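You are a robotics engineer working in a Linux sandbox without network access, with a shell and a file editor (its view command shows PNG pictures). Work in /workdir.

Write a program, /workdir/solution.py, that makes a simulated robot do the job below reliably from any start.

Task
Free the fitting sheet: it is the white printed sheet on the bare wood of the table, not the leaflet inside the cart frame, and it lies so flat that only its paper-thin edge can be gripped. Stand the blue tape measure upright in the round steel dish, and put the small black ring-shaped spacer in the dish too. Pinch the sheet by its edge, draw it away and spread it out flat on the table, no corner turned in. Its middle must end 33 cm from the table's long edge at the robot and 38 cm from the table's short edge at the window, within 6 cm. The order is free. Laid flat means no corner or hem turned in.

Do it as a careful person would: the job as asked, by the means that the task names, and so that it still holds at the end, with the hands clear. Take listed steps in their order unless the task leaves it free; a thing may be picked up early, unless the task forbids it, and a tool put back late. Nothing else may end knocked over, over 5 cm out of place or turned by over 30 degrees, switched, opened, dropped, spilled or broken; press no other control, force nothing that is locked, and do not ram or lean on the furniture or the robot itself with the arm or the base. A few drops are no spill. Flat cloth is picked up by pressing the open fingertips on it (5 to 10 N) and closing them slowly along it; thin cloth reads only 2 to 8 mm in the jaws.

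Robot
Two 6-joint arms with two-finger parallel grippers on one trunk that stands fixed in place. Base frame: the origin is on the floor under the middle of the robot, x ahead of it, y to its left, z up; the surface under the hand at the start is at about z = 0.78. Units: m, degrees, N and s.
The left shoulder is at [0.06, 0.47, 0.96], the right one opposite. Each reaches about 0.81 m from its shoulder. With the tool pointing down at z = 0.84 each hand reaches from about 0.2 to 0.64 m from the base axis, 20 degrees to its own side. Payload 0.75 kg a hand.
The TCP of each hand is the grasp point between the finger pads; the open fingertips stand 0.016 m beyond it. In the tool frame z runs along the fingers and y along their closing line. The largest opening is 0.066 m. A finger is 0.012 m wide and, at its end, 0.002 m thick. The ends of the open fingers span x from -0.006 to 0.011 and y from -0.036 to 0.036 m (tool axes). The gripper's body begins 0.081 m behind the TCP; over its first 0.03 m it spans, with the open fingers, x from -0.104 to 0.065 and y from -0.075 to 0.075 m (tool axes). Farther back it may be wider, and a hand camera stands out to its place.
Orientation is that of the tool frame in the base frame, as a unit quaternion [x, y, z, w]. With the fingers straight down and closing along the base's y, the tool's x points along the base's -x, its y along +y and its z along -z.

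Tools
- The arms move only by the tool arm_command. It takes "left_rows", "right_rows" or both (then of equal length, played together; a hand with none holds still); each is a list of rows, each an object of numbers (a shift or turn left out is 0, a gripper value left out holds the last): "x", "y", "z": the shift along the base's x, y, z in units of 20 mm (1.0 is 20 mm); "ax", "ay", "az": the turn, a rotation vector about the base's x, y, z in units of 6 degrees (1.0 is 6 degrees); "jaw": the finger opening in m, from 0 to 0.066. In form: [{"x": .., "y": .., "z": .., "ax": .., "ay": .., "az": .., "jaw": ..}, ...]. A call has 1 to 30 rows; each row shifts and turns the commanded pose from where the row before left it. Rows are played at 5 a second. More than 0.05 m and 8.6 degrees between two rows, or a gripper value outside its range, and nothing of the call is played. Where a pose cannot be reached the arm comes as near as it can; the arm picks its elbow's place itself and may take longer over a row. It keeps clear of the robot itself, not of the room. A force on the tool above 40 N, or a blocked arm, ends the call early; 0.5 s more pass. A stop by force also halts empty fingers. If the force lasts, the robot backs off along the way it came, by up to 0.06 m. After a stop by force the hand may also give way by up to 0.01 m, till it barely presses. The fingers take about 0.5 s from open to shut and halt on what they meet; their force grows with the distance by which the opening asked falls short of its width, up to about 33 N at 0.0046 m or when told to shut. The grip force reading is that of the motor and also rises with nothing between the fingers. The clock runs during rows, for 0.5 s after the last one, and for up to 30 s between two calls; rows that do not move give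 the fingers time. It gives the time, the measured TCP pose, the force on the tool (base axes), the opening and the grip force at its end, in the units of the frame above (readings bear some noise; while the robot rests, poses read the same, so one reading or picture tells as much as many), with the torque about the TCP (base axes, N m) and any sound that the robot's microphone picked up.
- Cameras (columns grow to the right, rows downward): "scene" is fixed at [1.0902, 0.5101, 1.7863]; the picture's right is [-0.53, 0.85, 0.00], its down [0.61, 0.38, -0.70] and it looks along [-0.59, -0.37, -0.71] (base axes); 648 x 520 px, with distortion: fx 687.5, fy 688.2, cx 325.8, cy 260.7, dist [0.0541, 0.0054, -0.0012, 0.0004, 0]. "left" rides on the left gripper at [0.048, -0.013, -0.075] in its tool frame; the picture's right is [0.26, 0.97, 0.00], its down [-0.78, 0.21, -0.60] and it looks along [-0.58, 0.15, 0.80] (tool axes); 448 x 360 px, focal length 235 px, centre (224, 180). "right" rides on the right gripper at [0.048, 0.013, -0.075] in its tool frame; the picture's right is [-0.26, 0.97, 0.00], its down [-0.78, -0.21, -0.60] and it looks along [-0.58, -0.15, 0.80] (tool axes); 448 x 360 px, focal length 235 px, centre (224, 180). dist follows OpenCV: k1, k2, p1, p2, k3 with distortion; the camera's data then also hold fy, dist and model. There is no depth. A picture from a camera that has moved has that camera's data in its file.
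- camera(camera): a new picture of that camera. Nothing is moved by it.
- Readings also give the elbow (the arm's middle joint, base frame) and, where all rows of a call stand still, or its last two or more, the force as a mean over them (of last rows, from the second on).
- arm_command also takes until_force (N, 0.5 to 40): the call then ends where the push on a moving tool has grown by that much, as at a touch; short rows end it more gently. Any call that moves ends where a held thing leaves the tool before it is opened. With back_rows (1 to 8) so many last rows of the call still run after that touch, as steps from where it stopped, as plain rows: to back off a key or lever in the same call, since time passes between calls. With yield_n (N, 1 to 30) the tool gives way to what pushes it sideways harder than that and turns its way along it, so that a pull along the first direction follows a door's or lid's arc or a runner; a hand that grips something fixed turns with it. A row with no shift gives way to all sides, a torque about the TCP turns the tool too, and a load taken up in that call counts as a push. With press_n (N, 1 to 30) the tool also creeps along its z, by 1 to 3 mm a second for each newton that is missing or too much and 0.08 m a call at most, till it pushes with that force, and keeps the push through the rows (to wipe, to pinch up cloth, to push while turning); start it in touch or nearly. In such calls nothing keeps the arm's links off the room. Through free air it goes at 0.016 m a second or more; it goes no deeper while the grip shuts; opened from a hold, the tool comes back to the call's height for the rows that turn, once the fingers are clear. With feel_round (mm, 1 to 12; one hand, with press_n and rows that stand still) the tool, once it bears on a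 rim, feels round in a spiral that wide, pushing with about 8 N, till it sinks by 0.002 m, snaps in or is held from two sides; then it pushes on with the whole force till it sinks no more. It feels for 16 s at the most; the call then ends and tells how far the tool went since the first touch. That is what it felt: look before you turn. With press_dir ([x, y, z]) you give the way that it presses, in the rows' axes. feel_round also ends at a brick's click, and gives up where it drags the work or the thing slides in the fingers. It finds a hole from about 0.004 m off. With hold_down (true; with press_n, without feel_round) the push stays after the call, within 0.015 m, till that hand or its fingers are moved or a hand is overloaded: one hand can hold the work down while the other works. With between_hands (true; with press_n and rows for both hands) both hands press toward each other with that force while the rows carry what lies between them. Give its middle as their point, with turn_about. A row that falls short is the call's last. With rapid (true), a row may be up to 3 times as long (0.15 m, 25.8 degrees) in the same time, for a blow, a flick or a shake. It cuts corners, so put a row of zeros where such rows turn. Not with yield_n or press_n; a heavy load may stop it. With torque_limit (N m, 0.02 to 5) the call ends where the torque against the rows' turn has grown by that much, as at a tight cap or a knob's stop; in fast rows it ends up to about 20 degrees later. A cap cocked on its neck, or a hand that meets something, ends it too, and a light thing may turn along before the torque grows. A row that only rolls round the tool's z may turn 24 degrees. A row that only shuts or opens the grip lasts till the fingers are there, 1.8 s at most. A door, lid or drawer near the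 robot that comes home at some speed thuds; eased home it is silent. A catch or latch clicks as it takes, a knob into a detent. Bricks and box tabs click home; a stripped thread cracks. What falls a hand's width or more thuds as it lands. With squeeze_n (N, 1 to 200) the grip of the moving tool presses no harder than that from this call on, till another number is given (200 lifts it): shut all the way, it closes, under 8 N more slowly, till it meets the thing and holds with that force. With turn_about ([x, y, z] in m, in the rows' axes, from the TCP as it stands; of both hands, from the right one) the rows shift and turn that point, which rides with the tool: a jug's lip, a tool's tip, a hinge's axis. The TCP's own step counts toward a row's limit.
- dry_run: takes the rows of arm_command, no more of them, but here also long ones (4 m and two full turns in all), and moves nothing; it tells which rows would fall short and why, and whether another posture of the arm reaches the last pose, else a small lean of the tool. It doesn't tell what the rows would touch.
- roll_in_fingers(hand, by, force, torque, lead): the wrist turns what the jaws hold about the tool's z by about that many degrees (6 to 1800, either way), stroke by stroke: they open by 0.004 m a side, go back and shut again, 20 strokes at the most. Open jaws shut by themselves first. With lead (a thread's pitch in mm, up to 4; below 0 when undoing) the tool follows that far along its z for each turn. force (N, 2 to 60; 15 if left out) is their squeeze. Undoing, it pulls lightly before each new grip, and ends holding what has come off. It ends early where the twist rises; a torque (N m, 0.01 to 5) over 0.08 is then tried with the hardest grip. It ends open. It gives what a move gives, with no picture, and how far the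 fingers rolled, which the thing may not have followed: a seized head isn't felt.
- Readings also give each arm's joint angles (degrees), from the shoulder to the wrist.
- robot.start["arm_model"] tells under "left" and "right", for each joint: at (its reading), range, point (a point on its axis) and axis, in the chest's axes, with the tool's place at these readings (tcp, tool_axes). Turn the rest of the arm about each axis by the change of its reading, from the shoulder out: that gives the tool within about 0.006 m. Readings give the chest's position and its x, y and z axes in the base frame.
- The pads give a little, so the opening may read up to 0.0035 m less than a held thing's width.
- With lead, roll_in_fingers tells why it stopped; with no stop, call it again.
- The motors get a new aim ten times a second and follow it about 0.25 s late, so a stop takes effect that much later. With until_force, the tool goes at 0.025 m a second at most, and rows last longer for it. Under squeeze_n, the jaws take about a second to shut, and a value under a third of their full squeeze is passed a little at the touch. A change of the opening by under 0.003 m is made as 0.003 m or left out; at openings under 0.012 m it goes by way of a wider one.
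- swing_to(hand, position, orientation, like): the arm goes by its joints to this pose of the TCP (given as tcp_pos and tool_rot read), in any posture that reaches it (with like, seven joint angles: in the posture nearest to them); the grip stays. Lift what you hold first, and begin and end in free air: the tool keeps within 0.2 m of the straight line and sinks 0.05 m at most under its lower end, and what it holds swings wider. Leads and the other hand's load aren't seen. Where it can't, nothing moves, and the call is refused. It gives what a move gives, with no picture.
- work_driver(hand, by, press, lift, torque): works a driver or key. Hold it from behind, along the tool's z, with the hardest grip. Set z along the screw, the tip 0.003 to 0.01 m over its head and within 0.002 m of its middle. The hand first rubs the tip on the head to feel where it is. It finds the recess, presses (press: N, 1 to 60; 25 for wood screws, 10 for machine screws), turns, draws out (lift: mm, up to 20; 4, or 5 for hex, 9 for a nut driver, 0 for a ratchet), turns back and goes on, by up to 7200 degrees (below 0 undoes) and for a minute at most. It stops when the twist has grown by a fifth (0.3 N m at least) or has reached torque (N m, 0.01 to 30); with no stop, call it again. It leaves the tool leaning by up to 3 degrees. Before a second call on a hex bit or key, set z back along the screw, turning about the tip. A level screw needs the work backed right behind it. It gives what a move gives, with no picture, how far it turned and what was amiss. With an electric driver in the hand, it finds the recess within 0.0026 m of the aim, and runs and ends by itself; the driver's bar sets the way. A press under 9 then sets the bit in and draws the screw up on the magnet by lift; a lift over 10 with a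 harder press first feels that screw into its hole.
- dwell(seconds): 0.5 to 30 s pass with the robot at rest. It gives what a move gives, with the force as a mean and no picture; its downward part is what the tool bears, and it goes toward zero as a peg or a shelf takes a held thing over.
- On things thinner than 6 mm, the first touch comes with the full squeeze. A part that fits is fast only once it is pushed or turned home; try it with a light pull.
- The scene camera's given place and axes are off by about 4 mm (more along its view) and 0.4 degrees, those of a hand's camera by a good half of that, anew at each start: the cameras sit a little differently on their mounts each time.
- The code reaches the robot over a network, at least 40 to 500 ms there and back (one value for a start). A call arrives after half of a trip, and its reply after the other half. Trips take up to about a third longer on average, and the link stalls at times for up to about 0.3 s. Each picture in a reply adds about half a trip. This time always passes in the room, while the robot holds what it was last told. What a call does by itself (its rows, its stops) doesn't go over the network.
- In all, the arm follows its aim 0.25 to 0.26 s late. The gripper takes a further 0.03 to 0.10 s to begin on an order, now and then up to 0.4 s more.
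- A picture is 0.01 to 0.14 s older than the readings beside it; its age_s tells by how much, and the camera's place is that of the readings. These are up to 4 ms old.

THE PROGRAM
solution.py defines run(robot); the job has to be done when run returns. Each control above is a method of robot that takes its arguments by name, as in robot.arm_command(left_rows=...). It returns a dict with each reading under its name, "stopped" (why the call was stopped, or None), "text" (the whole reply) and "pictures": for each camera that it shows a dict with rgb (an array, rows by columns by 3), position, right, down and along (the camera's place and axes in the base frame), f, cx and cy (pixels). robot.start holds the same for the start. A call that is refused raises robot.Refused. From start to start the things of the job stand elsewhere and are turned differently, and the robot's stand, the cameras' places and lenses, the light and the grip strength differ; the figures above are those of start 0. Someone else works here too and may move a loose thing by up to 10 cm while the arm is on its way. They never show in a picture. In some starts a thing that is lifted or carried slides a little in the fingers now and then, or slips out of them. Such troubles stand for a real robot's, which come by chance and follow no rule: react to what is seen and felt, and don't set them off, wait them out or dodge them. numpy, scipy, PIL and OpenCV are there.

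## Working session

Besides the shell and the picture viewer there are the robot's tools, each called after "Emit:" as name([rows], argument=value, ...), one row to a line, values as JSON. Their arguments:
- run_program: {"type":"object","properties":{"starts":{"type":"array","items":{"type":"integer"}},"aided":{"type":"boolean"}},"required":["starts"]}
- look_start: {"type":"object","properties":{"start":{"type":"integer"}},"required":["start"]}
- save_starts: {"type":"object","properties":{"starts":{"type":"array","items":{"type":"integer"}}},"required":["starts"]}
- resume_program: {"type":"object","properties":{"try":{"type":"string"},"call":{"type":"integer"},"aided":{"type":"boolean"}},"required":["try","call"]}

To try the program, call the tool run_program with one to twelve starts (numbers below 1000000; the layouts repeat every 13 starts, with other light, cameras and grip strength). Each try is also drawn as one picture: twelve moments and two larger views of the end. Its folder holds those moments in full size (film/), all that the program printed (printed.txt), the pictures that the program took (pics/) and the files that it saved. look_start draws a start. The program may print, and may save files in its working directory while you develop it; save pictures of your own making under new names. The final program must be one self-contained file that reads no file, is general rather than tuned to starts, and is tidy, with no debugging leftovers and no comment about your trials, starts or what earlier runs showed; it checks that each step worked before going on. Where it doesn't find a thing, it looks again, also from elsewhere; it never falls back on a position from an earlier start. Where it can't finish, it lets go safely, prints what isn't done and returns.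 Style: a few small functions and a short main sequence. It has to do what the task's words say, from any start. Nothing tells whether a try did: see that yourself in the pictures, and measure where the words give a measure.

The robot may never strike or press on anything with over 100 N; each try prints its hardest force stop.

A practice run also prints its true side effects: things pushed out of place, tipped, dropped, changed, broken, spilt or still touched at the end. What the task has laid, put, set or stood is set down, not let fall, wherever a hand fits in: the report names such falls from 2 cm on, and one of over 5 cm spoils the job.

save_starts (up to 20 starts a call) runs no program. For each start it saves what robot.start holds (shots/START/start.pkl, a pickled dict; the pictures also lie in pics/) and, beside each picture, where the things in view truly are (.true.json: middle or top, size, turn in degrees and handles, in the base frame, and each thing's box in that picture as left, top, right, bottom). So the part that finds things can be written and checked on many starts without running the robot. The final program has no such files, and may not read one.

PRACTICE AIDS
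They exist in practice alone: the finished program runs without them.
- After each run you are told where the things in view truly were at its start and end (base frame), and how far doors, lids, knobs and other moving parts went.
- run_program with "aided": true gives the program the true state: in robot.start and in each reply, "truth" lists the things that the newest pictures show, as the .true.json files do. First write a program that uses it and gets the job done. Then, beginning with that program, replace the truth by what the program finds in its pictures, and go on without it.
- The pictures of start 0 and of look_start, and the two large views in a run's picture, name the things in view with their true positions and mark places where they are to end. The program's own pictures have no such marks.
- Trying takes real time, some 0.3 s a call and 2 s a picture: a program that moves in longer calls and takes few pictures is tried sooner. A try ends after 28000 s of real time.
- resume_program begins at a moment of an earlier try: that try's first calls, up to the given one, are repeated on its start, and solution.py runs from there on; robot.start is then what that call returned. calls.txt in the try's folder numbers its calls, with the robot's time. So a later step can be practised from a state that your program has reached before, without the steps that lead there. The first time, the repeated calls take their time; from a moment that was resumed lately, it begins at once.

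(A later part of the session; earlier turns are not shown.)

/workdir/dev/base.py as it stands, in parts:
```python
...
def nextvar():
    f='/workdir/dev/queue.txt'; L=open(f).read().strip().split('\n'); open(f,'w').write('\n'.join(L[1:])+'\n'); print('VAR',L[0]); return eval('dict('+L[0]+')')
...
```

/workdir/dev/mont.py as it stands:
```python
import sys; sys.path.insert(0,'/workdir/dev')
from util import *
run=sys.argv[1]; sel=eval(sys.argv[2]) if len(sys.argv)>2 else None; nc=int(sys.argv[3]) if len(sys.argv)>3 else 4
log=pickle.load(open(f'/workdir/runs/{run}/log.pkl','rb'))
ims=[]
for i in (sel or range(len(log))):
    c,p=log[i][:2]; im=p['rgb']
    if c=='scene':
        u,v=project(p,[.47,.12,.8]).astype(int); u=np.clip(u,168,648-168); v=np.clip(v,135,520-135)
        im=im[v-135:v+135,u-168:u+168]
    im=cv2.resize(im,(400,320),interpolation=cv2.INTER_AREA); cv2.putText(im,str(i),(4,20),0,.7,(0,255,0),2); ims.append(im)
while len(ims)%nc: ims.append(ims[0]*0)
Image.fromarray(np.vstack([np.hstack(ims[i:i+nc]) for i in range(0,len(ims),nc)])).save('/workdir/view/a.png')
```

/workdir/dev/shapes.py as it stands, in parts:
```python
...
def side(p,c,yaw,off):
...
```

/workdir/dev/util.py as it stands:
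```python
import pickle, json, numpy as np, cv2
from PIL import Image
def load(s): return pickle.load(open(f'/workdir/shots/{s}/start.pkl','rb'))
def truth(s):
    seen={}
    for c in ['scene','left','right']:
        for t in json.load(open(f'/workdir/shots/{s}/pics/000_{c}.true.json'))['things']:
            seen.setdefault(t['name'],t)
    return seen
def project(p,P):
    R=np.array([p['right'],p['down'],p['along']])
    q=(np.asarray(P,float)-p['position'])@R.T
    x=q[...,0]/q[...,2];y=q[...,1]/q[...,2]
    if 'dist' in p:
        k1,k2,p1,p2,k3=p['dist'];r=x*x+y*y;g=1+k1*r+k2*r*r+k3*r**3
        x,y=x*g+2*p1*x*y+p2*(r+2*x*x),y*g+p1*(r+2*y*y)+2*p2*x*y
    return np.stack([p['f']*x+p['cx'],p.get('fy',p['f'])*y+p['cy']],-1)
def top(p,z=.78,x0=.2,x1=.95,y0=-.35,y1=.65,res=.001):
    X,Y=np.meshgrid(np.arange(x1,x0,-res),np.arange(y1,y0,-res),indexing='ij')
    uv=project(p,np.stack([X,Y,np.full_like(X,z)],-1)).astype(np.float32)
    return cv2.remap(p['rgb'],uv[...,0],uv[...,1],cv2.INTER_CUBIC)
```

View /workdir/view/a.png

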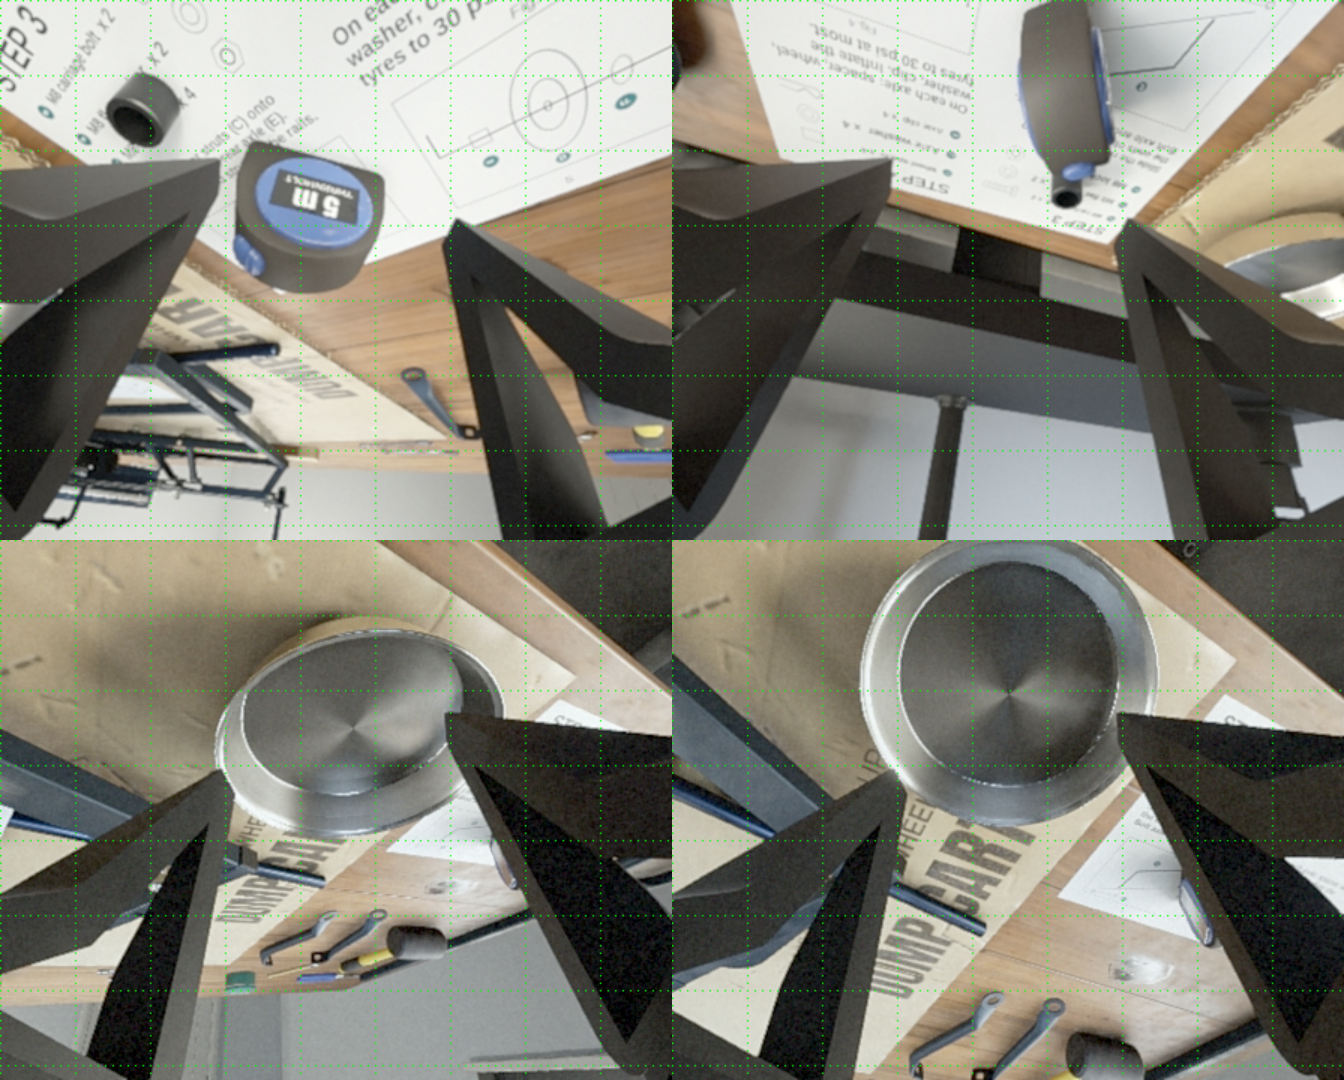

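```bash
cd /workdir && cat > dev/motion.py <<'E'
import numpy as np
from scipy.spatial.transform import Rotation

TABLE = 0.78
DISH_FLOOR, DISH_RIM, DISH_RADIUS = 0.802, 0.83, 0.074
UP = np.array([0.0, 0.0, 1.0])
DOWN = Rotation.from_quat([0, 1, 0, 0])
OPEN = 0.066
LEAN = 20.0
REACH = 0.565


def wrap(angle, period=360.0):
    return (angle + period / 2) % period - period / 2


def unit(heading):
    return np.array([np.cos(np.radians(heading)), np.sin(np.radians(heading)), 0.0])


def bearing(vector):
    return np.degrees(np.arctan2(vector[1], vector[0]))


def at_height(point, z):
    return np.array([point[0], point[1], z])


def apart(a, b):
    return np.hypot(a[0] - b[0], a[1] - b[1])


def attitude(angles):
    """Tool orientation for (heading, forward lean, roll), in degrees from straight down."""
    return Rotation.from_euler("ZYX", np.multiply(angles, [1, -1, 1]), degrees=True) * DOWN


class Arm:
    def __init__(self, robot, side, readings):
        self.robot, self.side, self.readings = robot, side, readings
        sign = 1 if side == "left" else -1
        self.shoulder = np.array([0.06, 0.47 * sign, 0.96])
        self.rest = np.array([0.16, 0.19 * sign, 1.05]), (-70.0 * sign, 0, 0)
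        self.ahead = -45.0 * sign

    @property
    def pos(self):
        return np.array(self.readings[self.side + "_tcp_pos"])

    @property
    def angles(self):
        turn = Rotation.from_quat(self.readings[self.side + "_tool_rot"]) * DOWN.inv()
        return self.unwound(turn.as_euler("ZYX", degrees=True) * [1, -1, 1])

    @property
    def width(self):
        return self.readings[self.side + "_grip_width"]

    @property
    def force(self):
        return self.readings[self.side + "_grasp_force"]

    def unwound(self, angles):
        return np.array([self.ahead + wrap(angles[0] - self.ahead), angles[1], angles[2]])

    def reaches(self, pos, angles):
        wrist = pos - 0.2 * attitude(angles).apply(UP)
        return np.linalg.norm(wrist - self.shoulder) < REACH

    def play(self, rows, **options):
        reply = self.robot.arm_command(**{self.side + "_rows": rows}, **options)
        self.readings.update(reply)
        return reply["stopped"]

    def glide(self, pos, angles, speed=0.03, **options):
        shift, start, end = pos - self.pos, self.angles, self.unwound(angles)
        count = int(np.clip(np.ceil(max(np.linalg.norm(shift) / speed, np.linalg.norm(end - start) / 7)), 1, 30))
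        path = attitude(np.linspace(start, end, count + 1))
        turns = (path[1:] * path[:-1].inv()).as_rotvec(degrees=True)
        keys = ("x", "y", "z", "ax", "ay", "az")
        return self.play([dict(zip(keys, map(float, (*shift / count / 0.02, *turn / 6)))) for turn in turns], **options)

    def move(self, pos, angles=None, speed=0.03, within=0.004, tries=4):
        angles = self.angles if angles is None else angles
        for _ in range(tries):
            if np.linalg.norm(pos - self.pos) < within and np.abs(self.unwound(angles) - self.angles).max() < 500 * within:
                break
            self.glide(pos, angles, speed)
        return np.linalg.norm(pos - self.pos)

    def jaw(self, width):
        self.play([{"jaw": width}, {}])

    def press(self, newtons, rows=10):
        return self.play([{"x": 0.0}] * rows, press_n=newtons, press_dir=[0, 0, -1])

    def travel(self, pos, angles):
        high = max(pos[2], TABLE + 0.15)
        if self.pos[2] < TABLE + 0.13:
            self.move(at_height(self.pos, TABLE + 0.15), within=0.015)
        self.move(at_height(pos, high), angles, speed=0.04, within=0.02)
        self.move(pos, angles)

    def park(self):
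        if np.linalg.norm(self.pos - self.rest[0]) > 0.04:
            if self.pos[2] < TABLE + 0.13:
                self.move(at_height(self.pos, TABLE + 0.15), within=0.015)
            self.move(*self.rest, speed=0.04, within=0.03)


class Thing:
    def __init__(self, name, grip_height, hover, radius, round_):
        self.name, self.grip_height, self.hover, self.radius, self.round = name, grip_height, hover, radius, round_


TAPE = Thing("tape measure", 0.045, 0.075, 0.04, False)
SPACER = Thing("wheel spacer", 0.025, 0.05, 0.012, True)


def grip_pose(arm, thing, foot, yaw):
    radial = bearing(foot - arm.shoulder)
    heading = radial if thing.round else radial + wrap(yaw - radial, 180)
    return foot + UP * thing.grip_height - unit(heading) * (0.001 if thing.round else 0.003), np.array([heading, LEAN, 0])


def holds(arm):
    return arm.width > 0.012 and arm.force > 8


def pick(job, arm, thing, foot, yaw):
    arm.jaw(OPEN)
    for _ in range(4):
        pos, angles = grip_pose(arm, thing, foot, yaw)
        if not arm.reaches(pos, angles):
            return None
        back = -attitude(angles).apply(UP)
        arm.travel(pos + back * thing.hover, angles)
        seen = job.see(arm.side, thing.name, foot)
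        if seen is None:
            return None
        settled = apart(seen[0], foot) < 0.015 and (thing.round or abs(wrap(seen[1] - yaw, 180)) < 12)
        foot, yaw = seen
        if settled:
            break
    else:
        return None
    pos, angles = grip_pose(arm, thing, foot, yaw)
    arm.move(pos + back * thing.hover * 0.6, angles, within=0.003)
    arm.move(pos + back * 0.012, angles, speed=0.012, within=0.004, tries=2)
    arm.move(pos, angles, speed=0.008, within=0.003, tries=2)
    arm.jaw(0.0)
    job.note("picked", arm, thing)
    if holds(arm):
        return foot
    release(arm)


def release(arm, width=OPEN):
    arm.jaw(width)
    arm.move(arm.pos - 0.06 * attitude(arm.angles).apply(UP), speed=0.015, within=0.015, tries=2)


def carry(arm, pos, angles):
    count = int(np.ceil(max(apart(pos, arm.pos) / 0.06, abs(arm.unwound(angles)[0] - arm.angles[0]) / 45, 1)))
    points = np.linspace(np.r_[arm.pos, arm.angles], np.r_[pos, arm.unwound(angles)], count + 1)[1:]
    for point in points:
        arm.move(point[:3], point[3:], speed=0.02, within=0.006, tries=3)
        if not holds(arm):
            return False
    return True


def set_down(job, arm, thing, pos, angles, width=OPEN):
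    arm.move(at_height(pos, arm.pos[2]), angles, within=0.003)
    arm.move(pos + UP * 0.012, angles, speed=0.01, within=0.003, tries=3)
    job.note("low", arm, thing)
    arm.press(3)
    job.note("down", arm, thing)
    release(arm, width)
    job.note("free", arm, thing)


def relay(job, arm, thing, foot, other):
    dish = job.see("scene", "steel parts dish", None)[0]
    spots = [np.array([x, dish[1] + y, TABLE]) for y in np.arange(0.15, 0.24, 0.01) for x in np.arange(0.35, 0.48, 0.01)]
    spots = [s for s in spots if all(a.reaches(*grip_pose(a, thing, s, 90)) for a in (job.left, job.right))] or spots
    clear = lambda s: 1 if other is None else apart(s, other)
    spot = max(spots, key=lambda s: min(clear(s), 0.075) - 0.1 * apart(s, job.right.shoulder))
    print("relay", spot, len(spots))
    pos, angles = grip_pose(arm, thing, spot, 90)
    lift = UP * (0.022 if other is None else 0.04)
    if carry(arm, arm.pos + lift, arm.angles) and carry(arm, pos + lift, angles):
        set_down(job, arm, thing, pos, angles)
    else:
        job.note("SLIP", arm, thing)
        release(arm)


def into_dish(job, arm, thing):
    dish = job.see("scene", "steel parts dish", None)[0]
    high = DISH_RIM + 0.016 + thing.grip_height
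    if not carry(arm, arm.pos + UP * 0.03, arm.angles):
        job.note("SLIP", arm, thing)
        return release(arm)
    for _ in range(3):
        radial = bearing(dish - arm.shoulder)
        spot = at_height(dish, DISH_FLOOR) + unit(radial) * (-0.033 if thing.round else 0.012)
        pos, angles = grip_pose(arm, thing, spot, radial + 89)
        if not (carry(arm, at_height(arm.pos, high), arm.angles) and carry(arm, at_height(pos, high), angles)):
            job.note("SLIP", arm, thing)
            return release(arm)
        job.see(arm.side, "steel parts dish", dish)
        seen = job.see("scene", "steel parts dish", dish)[0]
        if apart(seen, dish) < 0.006:
            break
        dish = seen
    set_down(job, arm, thing, pos, angles, 0.045 if thing.round else OPEN)


def stow(job, thing):
    for _ in range(7):
        job.left.park()
        job.right.park()
        foot, yaw = job.see("scene", thing.name, None)
        dish = job.see(None, "steel parts dish", None)[0]
        other = job.see(None, SPACER.name, None)[0] if thing is TAPE else None
        if apart(foot, dish) < 0.055:
            job.right.travel(at_height(dish, 0.94) - 0.02 * unit(45), (45, 0, 0))
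            job.see("right", thing.name, foot)
            return True
        arm = job.right if job.right.reaches(*grip_pose(job.right, thing, foot, yaw)) else job.left
        foot = pick(job, arm, thing, foot, yaw)
        if foot is None:
            continue
        if arm is job.right:
            into_dish(job, arm, thing)
        else:
            relay(job, arm, thing, foot, other)
    return False


def level_roll(arm):
    arm.press(6, 8)
    marks = []
    for turn in (7, -14):
        axis = unit(arm.angles[0]) * turn / 4 / 6
        arm.play([{"ax": float(axis[0]), "ay": float(axis[1])}] * 4, press_n=6)
        arm.play([{"x": 0.0}] * 4, press_n=6)
        marks.append((arm.angles[2], arm.pos[2]))
    (r1, z1), (r2, z2) = marks
    return (r1 + r2) / 2 - (z1 - z2) / (2 * np.radians(arm.width / 2 + 0.002))


def corner_of(centre, yaw):
    return centre + unit(yaw) * 0.108 + unit(yaw + 90) * 0.142


def draw_sheet(job):
    arm = job.left
    arm.park()
    job.right.park()
    goal = job.see("scene", "goal", None)[0] + [-0.04, 0.005, 0]
    centre, yaw = job.see(None, "sheet", None)
    heading = yaw - 45
    spot = corner_of(centre, yaw) + unit(yaw) * 0.045
    arm.jaw(OPEN)
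    arm.travel(spot + UP * 0.03, (heading, 0, 0))
    roll = level_roll(arm)
    print("roll", roll)
    angles = np.array([heading, 0, roll])
    arm.move(arm.pos + UP * 0.04, angles, within=0.01)
    for _ in range(3):
        arm.jaw(0.04)
        pos = corner_of(centre, yaw) - unit(yaw + 45) * 0.012
        arm.move(pos + UP * 0.05, angles)
        centre, yaw = job.see("left", "sheet", centre)
        pos = corner_of(centre, yaw) - unit(yaw + 45) * 0.012
        arm.move(pos + UP * 0.026, angles, within=0.0012, tries=5)
        job.see("left", "sheet", centre)
        arm.play([{"x": 0.0}] * 10, press_n=8)
        job.note("pressed", arm, None)
        job.see("left", "sheet", centre)
        stopped = arm.play([{"jaw": float(w)} for w in np.r_[np.linspace(0.04, 0, 13)[1:], 0, 0, 0]])
        job.note("closed", arm, None)
        arm.move(at_height(arm.pos, TABLE + 0.03), speed=0.005, within=0.004, tries=3)
        job.note("lifted", arm, None)
        if arm.width > 0.0005:
            break
    else:
        return False
    centre, yaw = job.see("scene", "sheet", centre)
    job.see("left", "sheet", centre)
    target = arm.pos + at_height(goal - centre, 0)
    lean = next(t for t in range(0, 45, 2) if arm.reaches(target, (heading, t, roll)) or t > 34)
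    print("target", target, "lean", lean)
    for point in np.linspace(np.r_[arm.pos, angles], np.r_[target, heading, lean, roll], 5)[1:]:
        arm.move(point[:3], point[3:], speed=0.012, within=0.005, tries=2)
        job.note("drag", arm, None)
    job.see("scene", "sheet", centre)
    arm.jaw(0.04)
    arm.move(arm.pos + UP * 0.02 + 0.03 * unit(yaw + 45) - 0.02 * unit(heading), within=0.01, tries=2)
    arm.park()
    job.see("scene", "sheet", centre)
    return True


def main(job):
    stow(job, TAPE)
    stow(job, SPACER)
    draw_sheet(job)
E
cat > dev/aided.py <<'E'
import sys, pickle; sys.path.insert(0,'/workdir/dev')
from motion import *
class Job:
    def __init__(s,robot):
        s.robot=robot; s.readings=dict(robot.start); s.log=[]; s.known={}
        if 'left_tcp_pos' not in s.readings: s.readings.update(robot.dwell(seconds=.5))
        s.left=Arm(robot,'left',s.readings); s.right=Arm(robot,'right',s.readings)
        s.learn(robot.start.get('truth') or [])
        for a in (s.left,s.right):
            a.play=s.wrap(a,a.play)
    def wrap(s,a,f):
        def g(rows,**k):
            r=f(rows,**k)
            if r: print('   STOP',a.side,s.readings['time'],r,a.pos,s.readings[a.side+'_contact_force'])
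            return r
        return g
    def learn(s,T):
        for t in T: s.known[t['name']]=t
    def see(s,cam,name,near):
        if cam:
            r=s.robot.camera(camera=cam); s.learn(r['truth'])
            s.log.append((cam,r['pictures'][cam],list(s.known.values()),{k:v for k,v in s.readings.items() if k.startswith(('left','right','time'))},name,[t['name'] for t in r['truth']]))
        if name=='sheet':
            t=s.known['wheel fitting sheet']; C=np.array(t['own_corners'])
            yaw=bearing(C[1]-C[2]+C[0]-C[3])-90
            yaw=bearing(C[0]-C[3])
            print('  sheet',t['centre'],'yaw %.0f'%yaw,'cz',np.round((C[:,2]-.78)*1000).astype(int),'top %.0f'%((t['top_z']-.78)*1000),t['lies_open'],np.round((C[0]+C[2]-C[3]-C[1])*1000).astype(int))
            return at_height((C[0]+C[2])/2,TABLE),yaw
        if name=='goal': return np.array(s.known['assembly table right end']['top']),0
        t=s.known[name]
        return at_height(t['centre'],t['foot_top_z'][0]),t['yaw']
    def note(s,tag,a,thing):
        T={t['name']:t for t in s.readings.get('truth') or []}
        t=T.get(thing.name) if thing else None
        print(tag,a.side[0],'t=%.0f'%s.readings['time'],np.round(a.pos,3),np.round(a.angles,0),'Fz',s.readings[a.side+'_contact_force'][2],a.width,a.force,(t['centre'],t['yaw'],t['tilt']) if t else '')
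def run(robot):
    j=Job(robot)
    try: main(j)
    finally: pickle.dump(j.log,open('log.pkl','wb'))
E
cat > solution.py <<'E'
import sys; sys.path.insert(0,'/workdir/dev')
from aided import run
E
df -h /workdir | tail -1
```

```text
/dev/vda        252G  1.7G   80G   3% /
```

Emit:
run_program(starts=[1], aided=true)

```text
start 1: the program ran to its end; ended at 193 s after 168 calls; force stops 0; side effects: none; picture: runs/021_start1/film.png
truly, at the start (base frame, m): tape measure middle [0.402, 0.086, 0.814], turned -147.0 degrees; parts dish top [0.38, -0.14, 0.802], turned 90.0 degrees; wheel spacer middle [0.484, 0.159, 0.791], turned -96.0 degrees; wheel fitting sheet middle [0.415, 0.135, 0.78], its own corners [[0.533, 0.001, 0.78], [0.513, 0.284, 0.78], [0.297, 0.269, 0.78], [0.317, -0.014, 0.78]], 100% lying open; assembly table right end top [0.61, 0.14, 0.78], turned 90.0 degrees; steel parts dish middle [0.38, -0.14, 0.809], turned 90.0 degrees; lock nut middle [0.512, -0.218, 0.849], turned 90.0 degrees
truly, at the end (base frame, m): tape measure middle [0.403, -0.15, 0.836], turned 159.0 degrees; parts dish top [0.38, -0.14, 0.802], turned 90.0 degrees; wheel spacer middle [0.356, -0.164, 0.813], turned -136.0 degrees; wheel fitting sheet middle [0.421, 0.15, 0.78], its own corners [[0.544, 0.022, 0.78], [0.51, 0.302, 0.78], [0.297, 0.279, 0.78], [0.33, -0.003, 0.78]], 100% lying open; assembly table right end top [0.61, 0.14, 0.78], turned 90.0 degrees; steel parts dish middle [0.38, -0.14, 0.809], turned 90.0 degrees; lock nut middle [0.512, -0.218, 0.849], turned 90.0 degrees
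[0.35  0.015 0.824] [89. 20. -0.] Fz 0.7 0.0318 33.5 ([0.35, 0.017, 0.814], 89.0, 0)
low r t=65 [ 0.389 -0.134  0.858] [135.  20.   0.] Fz 2.2 0.0318 32.9 ([0.389, -0.132, 0.847], 134.0, 2)
down r t=68 [ 0.39  -0.133  0.848] [135.  20.  -0.] Fz 7.8 0.0318 33.0 ([0.39, -0.131, 0.836], 134.0, 2)
free r t=72 [ 0.405 -0.148  0.903] [135.  20.  -0.] Fz -8.9 0.0657 0.0 ([0.391, -0.131, 0.836], 134.0, 1)
picked l t=91 [0.486 0.157 0.806] [-36.  20.  -0.] Fz 2.8 0.0216 32.7 ([0.486, 0.16, 0.791], -100.0, 0)
relay [0.35 0.01 0.78] 67
low l t=100 [0.349 0.01  0.817] [-58.  20.   0.] Fz 3.5 0.0216 32.8 ([0.35, 0.015, 0.803], -122.0, 0)
down l t=103 [0.352 0.005 0.806] [-58.  21.   0.] Fz 10.2 0.0216 32.7 ([0.353, 0.009, 0.791], -122.0, 1)
free l t=108 [0.338 0.024 0.86 ] [-58.  20.  -0.] Fz -6.9 0.066 0.0 ([0.352, 0.011, 0.791], -123.0, 0)
picked r t=122 [0.351 0.012 0.805] [59. 20. -0.] Fz 4.6 0.0228 32.9 ([0.349, 0.013, 0.791], -122.0, 0)
low r t=132 [ 0.357 -0.167  0.838] [46. 20. -0.] Fz 4.9 0.0228 33.3 ([0.354, -0.166, 0.826], -136.0, 0)
down r t=135 [ 0.358 -0.165  0.824] [46. 21. -0.] Fz 13.1 0.0228 32.5 ([0.356, -0.164, 0.813], -136.0, 0)
free r t=139 [ 0.342 -0.18   0.881] [46. 20.  0.] Fz -5.1 0.0447 0.1 ([0.356, -0.164, 0.813], -136.0, 0)
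  sheet [0.419, 0.146, 0.78] yaw 6 cz [0 0 0 0] top 0 1.0 [1 0 0]
roll 0.12773435762027985
  sheet [0.419, 0.146, 0.78] yaw 6 cz [0 0 0 0] top 0 1.0 [1 0 0]
  sheet [0.419, 0.146, 0.78] yaw 6 cz [0 0 0 0] top 0 1.0 [1 0 0]
pressed l t=171 [0.504 0.29  0.796] [-39.   1.   0.] Fz 13.1 0.0399 0.0 
  sheet [0.42, 0.146, 0.78] yaw 6 cz [0 0 0 0] top 0 1.0 [0 0 0]
   STOP left 174.3 stopped in row 11 (left hand): the held thing left the tool; the commanded pose is now the measured one [0.5043 0.2891 0.797 ] [4.8, -2.8, 2.7]
closed l t=174 [0.504 0.289 0.797] [-39.   1.   0.] Fz 2.7 0.0036 0.0 
lifted l t=177 [0.503 0.288 0.808] [-39.   0.  -0.] Fz -8.6 0.0045 0.1 
  sheet [0.421, 0.15, 0.78] yaw 7 cz [0 0 0 0] top 0 1.0 [1 2 0]
  sheet [0.421, 0.15, 0.78] yaw 7 cz [0 0 0 0] top 0 1.0 [1 2 0]
target [0.6526 0.2828 0.8077] lean 20
drag l t=180 [0.543 0.286 0.811] [-39.   6.   0.] Fz 4.2 0.0045 0.0 
drag l t=181 [0.575 0.285 0.805] [-39.   9.  -0.] Fz 3.9 0.0045 0.0 
drag l t=182 [0.615 0.285 0.804] [-39.  15.   0.] Fz 3.3 0.0045 0.0 
drag l t=184 [0.653 0.282 0.808] [-39.  20.   0.] Fz 2.6 0.0045 0.2 
  sheet [0.421, 0.15, 0.78] yaw 7 cz [0 0 0 0] top 0 1.0 [1 2 0]
  sheet [0.421, 0.15, 0.78] yaw 7 cz [0 0 0 0] top 0 1.0 [1 2 0]
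```

View /workdir/runs/021_start1/film.png

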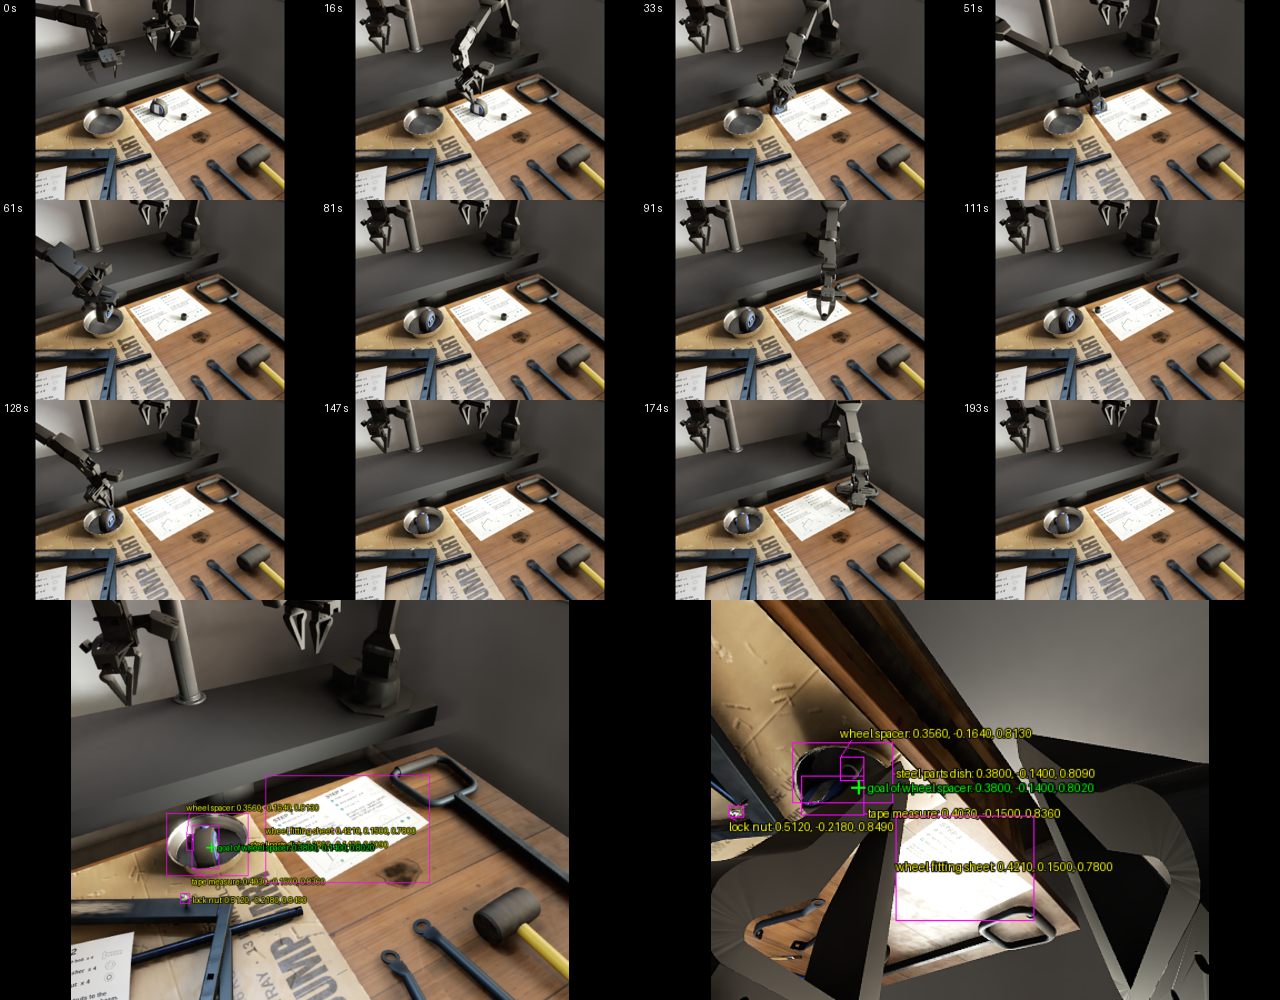

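```bash
cd /workdir && head -12 runs/021_start1/printed.txt; python3 dev/mont.py 021_start1 "None" 6
```

```text
picked l t=20 [0.399 0.085 0.824] [33. 20.  0.] Fz 4.8 0.0315 32.7 ([0.401, 0.089, 0.814], -147.0, 0)
relay [0.35 0.01 0.78] 47
low l t=31 [0.35  0.012 0.837] [-90.  20.   0.] Fz 3.6 0.0315 33.1 ([0.351, 0.016, 0.826], 90.0, 2)
down l t=34 [0.35  0.011 0.825] [-90.  21.   0.] Fz 8.1 0.0315 32.9 ([0.35, 0.015, 0.814], 90.0, 2)
free l t=38 [0.348 0.033 0.88 ] [-90.  20.   0.] Fz -4.3 0.0657 0.1 ([0.35, 0.016, 0.814], 89.0, 0)
picked r t=53 [0.35  0.015 0.824] [89. 20. -0.] Fz 0.7 0.0318 33.5 ([0.35, 0.017, 0.814], 89.0, 0)
low r t=65 [ 0.389 -0.134  0.858] [135.  20.   0.] Fz 2.2 0.0318 32.9 ([0.389, -0.132, 0.847], 134.0, 2)
down r t=68 [ 0.39  -0.133  0.848] [135.  20.  -0.] Fz 7.8 0.0318 33.0 ([0.39, -0.131, 0.836], 134.0, 2)
free r t=72 [ 0.405 -0.148  0.903] [135.  20.  -0.] Fz -8.9 0.0657 0.0 ([0.391, -0.131, 0.836], 134.0, 1)
picked l t=91 [0.486 0.157 0.806] [-36.  20.  -0.] Fz 2.8 0.0216 32.7 ([0.486, 0.16, 0.791], -100.0, 0)
relay [0.35 0.01 0.78] 67
low l t=100 [0.349 0.01  0.817] [-58.  20.   0.] Fz 3.5 0.0216 32.8 ([0.35, 0.015, 0.803], -122.0, 0)
```

View /workdir/view/a.png

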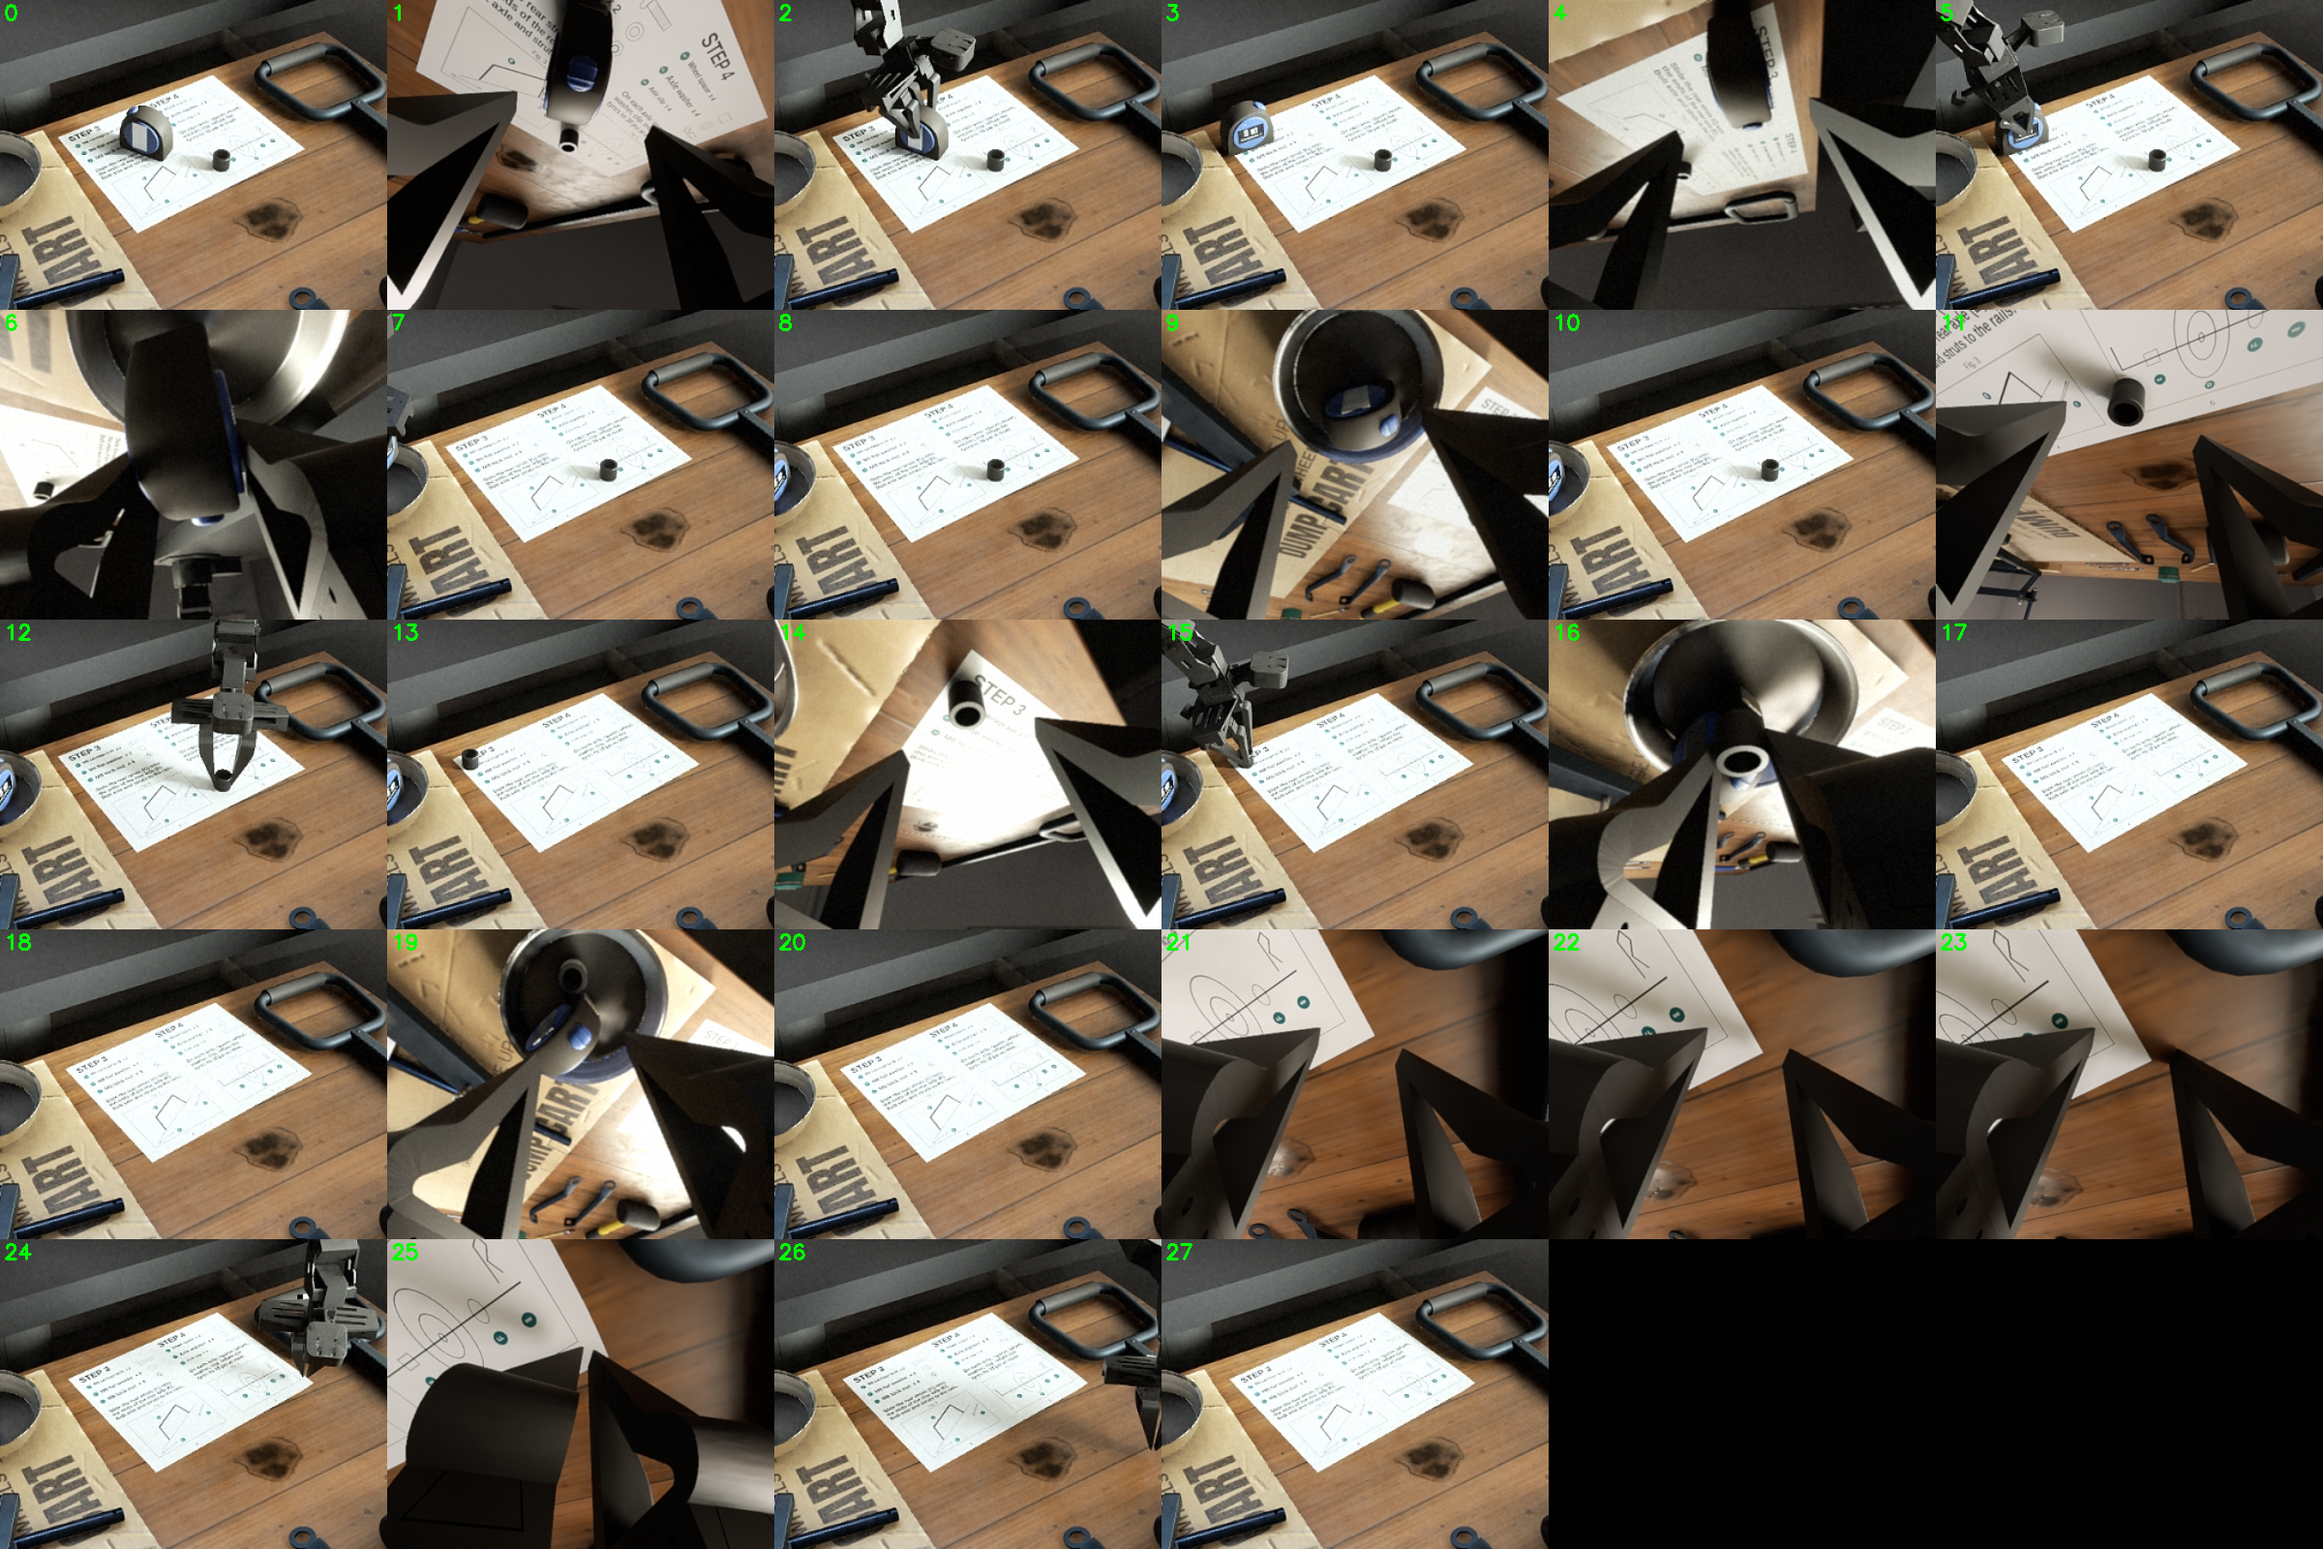

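```bash
cd /workdir && sed -n 128,150p runs/021_start1/calls.txt | cut -c1-150
cat > dev/pinch.py <<'E'
import sys; sys.path.insert(0,'/workdir/dev')
from aided import *
from base import nextvar
def T(j):
    t=next(t for t in j.readings['truth'] if t['name']=='wheel fitting sheet'); return t,np.array(t['own_corners'])
def state(j,C0,u):
    t,C=T(j); d=(C[1]-C0[1])*1000; b=(C[0]+C[2]-C[3]-C0[1])*1000
    return '%d/%d^%d'%(round(d@u),round(b@u),round((t['top_z']-.78)*1000))
def attempt(j,roll0,dr=0,op=.04,out=.008,F=8,keep=False,n=12,tilt=0,dh=0,side=0):
    a=j.left; t,C=T(j); yaw=bearing(C[0]-C[3]); u=unit(yaw+45+dh); ang=np.array([yaw-45+dh,tilt,roll0+dr])
    c=at_height(C[1],TABLE); pos=c-u*(op/2-out)+side*unit(ang[0])+np.array(OFF)
    a.jaw(op); a.move(pos+UP*.04,ang); a.move(pos+UP*.024,ang,within=.0008,tries=5)
    a.play([{'x':0.}]*10,press_n=F); t,C0=T(j); r=a.angles[2]-roll0; e=(a.pos-pos)*1000; Fz=j.readings['left_contact_force'][2]
    S=[]
    W=np.linspace(op,0,n+1)[1:]
    for ws in np.split(W,4):
        st=a.play([{'jaw':float(w)} for w in ws],**({'press_n':F} if keep else {}))
        S.append('%.0f:%s%s'%(a.width*1000,state(j,C0,u),'!' if st else ''))
    a.play([{'jaw':0.}]*3)
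    a.move(at_height(a.pos,TABLE+.032),speed=.005,within=.004,tries=3)
    t,C=T(j); held=C[1,2]>.786
    print('dr %.1f(%.1f) op %d out %d F %d(%.0f) e %.0f,%.0f,%.1f'%(dr,r,op*1000,out*1000,F,Fz,e@u,e@unit(ang[0]),e[2]),*S,'w',a.width,a.force,state(j,C0,u),'HELD' if held else '')
    return held
def lev(j,tilt=0):
    a=j.left; t,C=T(j); yaw=bearing(C[0]-C[3]); a.jaw(OPEN)
    a.move(at_height(C[1]+unit(yaw)*.045,TABLE+.03),(yaw-45,tilt,0))
    r=level_roll(a); a.move(a.pos+UP*.03,(yaw-45,tilt,r),within=.01); print('roll0 %.2f'%r); return r
OFF=[0,0,0]
E
cat > solution.py <<'E'
import sys; sys.path.insert(0,'/workdir/dev')
from pinch import *
import pinch
def run(robot):
    j=Job(robot); j.readings.update(robot.camera(camera='scene'))
    r=lev(j); r=lev(j)
    for dr in (-3,3,-2,2,-1,1,0):
        if attempt(j,r,dr): break
E
```

```text
128 144.9 s camera
129 146.9 s arm_command
130 146.9 s camera
131 148.0 s arm_command
132 150.8 s arm_command
133 152.2 s arm_command
134 153.1 s arm_command
135 155.3 s arm_command
136 156.7 s arm_command
137 158.1 s arm_command
138 159.5 s arm_command
139 160.9 s arm_command
140 161.9 s arm_command
141 162.7 s arm_command
142 163.9 s arm_command
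143 164.9 s arm_command
144 165.7 s arm_command
145 165.8 s camera
146 166.6 s arm_command
147 167.5 s arm_command
148 168.3 s arm_command
149 168.4 s camera
150 171.1 s arm_command
```

Emit:
resume_program(try="021_start1", call=133, aided=true)

```text
start 1: the program ran to its end; ended at 240 s after 70 calls; force stops 0; side effects: none; picture: runs/022_start1/film.png
truly, at the start (base frame, m): tape measure middle [0.402, 0.086, 0.814], turned -147.0 degrees; parts dish top [0.38, -0.14, 0.802], turned 90.0 degrees; wheel spacer middle [0.484, 0.159, 0.791], turned -96.0 degrees; wheel fitting sheet middle [0.415, 0.135, 0.78], its own corners [[0.533, 0.001, 0.78], [0.513, 0.284, 0.78], [0.297, 0.269, 0.78], [0.317, -0.014, 0.78]], 100% lying open; assembly table right end top [0.61, 0.14, 0.78], turned 90.0 degrees; steel parts dish middle [0.38, -0.14, 0.809], turned 90.0 degrees; lock nut middle [0.512, -0.218, 0.849], turned 90.0 degrees
truly, at the end (base frame, m): tape measure middle [0.403, -0.15, 0.836], turned 159.0 degrees; parts dish top [0.38, -0.14, 0.802], turned 90.0 degrees; wheel spacer middle [0.356, -0.164, 0.813], turned -136.0 degrees; wheel fitting sheet middle [0.435, 0.178, 0.781], its own corners [[0.552, 0.044, 0.78], [0.511, 0.297, 0.804], [0.32, 0.315, 0.78], [0.336, 0.031, 0.78]], 100% lying open; assembly table right end top [0.61, 0.14, 0.78], turned 90.0 degrees; tow handle middle [0.763, 0.4, 0.793], turned 90.0 degrees; rubber mallet middle [0.9, 0.245, 0.809], turned -177.0 degrees; steel parts dish middle [0.38, -0.14, 0.809], turned 90.0 degrees; left rear strut middle [0.824, 0.119, 0.785], turned 123.0 degrees; lock nut middle [0.512, -0.218, 0.849], turned 90.0 degrees; right rear strut middle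 [0.845, 0.033, 0.785], turned -122.0 degrees
roll0 0.32
roll0 0.45
   STOP left 191.2 stopped in row 3 (left hand): the held thing left the tool; the commanded pose is now the measured one [0.5049 0.2904 0.7964] [2.6, -0.6, 0.6]
   STOP left 192.9 stopped in row 2 (left hand): the held thing left the tool; the commanded pose is now the measured one [0.5041 0.2902 0.7972] [-10.1, 4.0, -0.4]
dr -3.0(-2.9) op 40 out 8 F 8(13) e 1,1,16.6 30:0/1^0 20:2/3^0 9:-7/1^0! 4:-8/3^0! w 0.0 25.8 -10/1^0 
dr 3.0(3.1) op 40 out 8 F 8(12) e 1,5,18.1 30:4/13^0 20:9/18^0 10:13/23^0 0:20/29^0 w 0.0 25.9 19/30^0 
dr -2.0(-2.1) op 40 out 8 F 8(13) e -1,-0,16.3 30:4/13^0 20:-4/15^10 10:-10/18^17 2:-14/21^18 w 0.0015 32.8 -13/26^32 HELD
```

```bash
cd /workdir && cat >> dev/pinch.py <<'E'
def show(j,tag):
    t,C=T(j); print(tag,t['centre'],'yaw %.0f'%bearing(C[0]-C[3]),'cz',np.round((C[:,2]-.78)*1000).astype(int),'top %.0f'%((t['top_z']-.78)*1000),t['lies_open'],np.round((C[0]+C[2]-C[3]-C[1])*1000).astype(int),j.left.width)
def draw(j,h=.028,lean=None):
    a=j.left; t,C=T(j); ang=a.angles
    goal=np.array(j.known['assembly table right end']['top'])+[-.04,.005,0]
    target=at_height(a.pos+goal-t['centre'],TABLE+h)
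    lean=lean or next(x for x in range(0,45,2) if a.reaches(target,(ang[0],x,ang[2])) or x>34)
    for p in np.linspace(np.r_[a.pos,ang],np.r_[target,ang[0],lean,ang[2]],5)[1:]:
        a.move(p[:3],p[3:],speed=.012,within=.005,tries=2)
    show(j,'drawn %d'%lean)
    a.jaw(.04); a.move(a.pos+UP*.03+.03*unit(ang[0]+90),within=.01,tries=2); a.move(a.pos+UP*.05,within=.02,tries=1)
    show(j,'end')
E
sed -i "s/            if r: print('   STOP'.*/            if r: print('   STOP',a.side,s.readings['time'],r[:60])/" dev/aided.py
cat > solution.py <<'E'
import sys; sys.path.insert(0,'/workdir/dev')
from pinch import *
def run(robot):
    j=Job(robot); j.readings.update(robot.camera(camera='scene')); j.learn(j.readings['truth'])
    r=lev(j)
    if attempt(j,r,**nextvar()): draw(j)
E
cat > dev/queue.txt <<'E'
dr=0,F=18
dr=2,F=18
dr=-2,F=18
dr=1,F=8
E
```

```text
(no output)
```

Emit:
resume_program(try="021_start1", call=133, aided=true)

```text
start 1: the program ran to its end; ended at 190 s after 27 calls; force stops 0; side effects: none; picture: runs/023_start1/film.png
truly, at the start (base frame, m): tape measure middle [0.402, 0.086, 0.814], turned -147.0 degrees; parts dish top [0.38, -0.14, 0.802], turned 90.0 degrees; wheel spacer middle [0.484, 0.159, 0.791], turned -96.0 degrees; wheel fitting sheet middle [0.415, 0.135, 0.78], its own corners [[0.533, 0.001, 0.78], [0.513, 0.284, 0.78], [0.297, 0.269, 0.78], [0.317, -0.014, 0.78]], 100% lying open; assembly table right end top [0.61, 0.14, 0.78], turned 90.0 degrees; steel parts dish middle [0.38, -0.14, 0.809], turned 90.0 degrees; lock nut middle [0.512, -0.218, 0.849], turned 90.0 degrees
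truly, at the end (base frame, m): tape measure middle [0.403, -0.15, 0.836], turned 159.0 degrees; parts dish top [0.38, -0.14, 0.802], turned 90.0 degrees; wheel spacer middle [0.356, -0.164, 0.813], turned -136.0 degrees; wheel fitting sheet middle [0.434, 0.157, 0.78], its own corners [[0.561, 0.031, 0.78], [0.522, 0.313, 0.78], [0.308, 0.283, 0.78], [0.347, 0.001, 0.78]], 100% lying open; assembly table right end top [0.61, 0.14, 0.78], turned 90.0 degrees; tow handle middle [0.763, 0.4, 0.793], turned 90.0 degrees; rubber mallet middle [0.9, 0.245, 0.809], turned -177.0 degrees; steel parts dish middle [0.38, -0.14, 0.809], turned 90.0 degrees; left rear strut middle [0.824, 0.119, 0.785], turned 123.0 degrees; lock nut middle [0.512, -0.218, 0.849], turned 90.0 degrees; right rear strut middle [0.845, 0.033, 0.785], turned -122.0 degrees
roll0 0.31
VAR dr=0,F=18
   STOP left 188.2 stopped in row 4 (left hand): the held thing left the tool; 
dr 0.0(0.3) op 40 out 8 F 18(24) e 1,6,16.8 30:3/3^0 20:7/7^0 12:10/10^0 0:14/14^0 w 0.0 1.6 16/16^0
```

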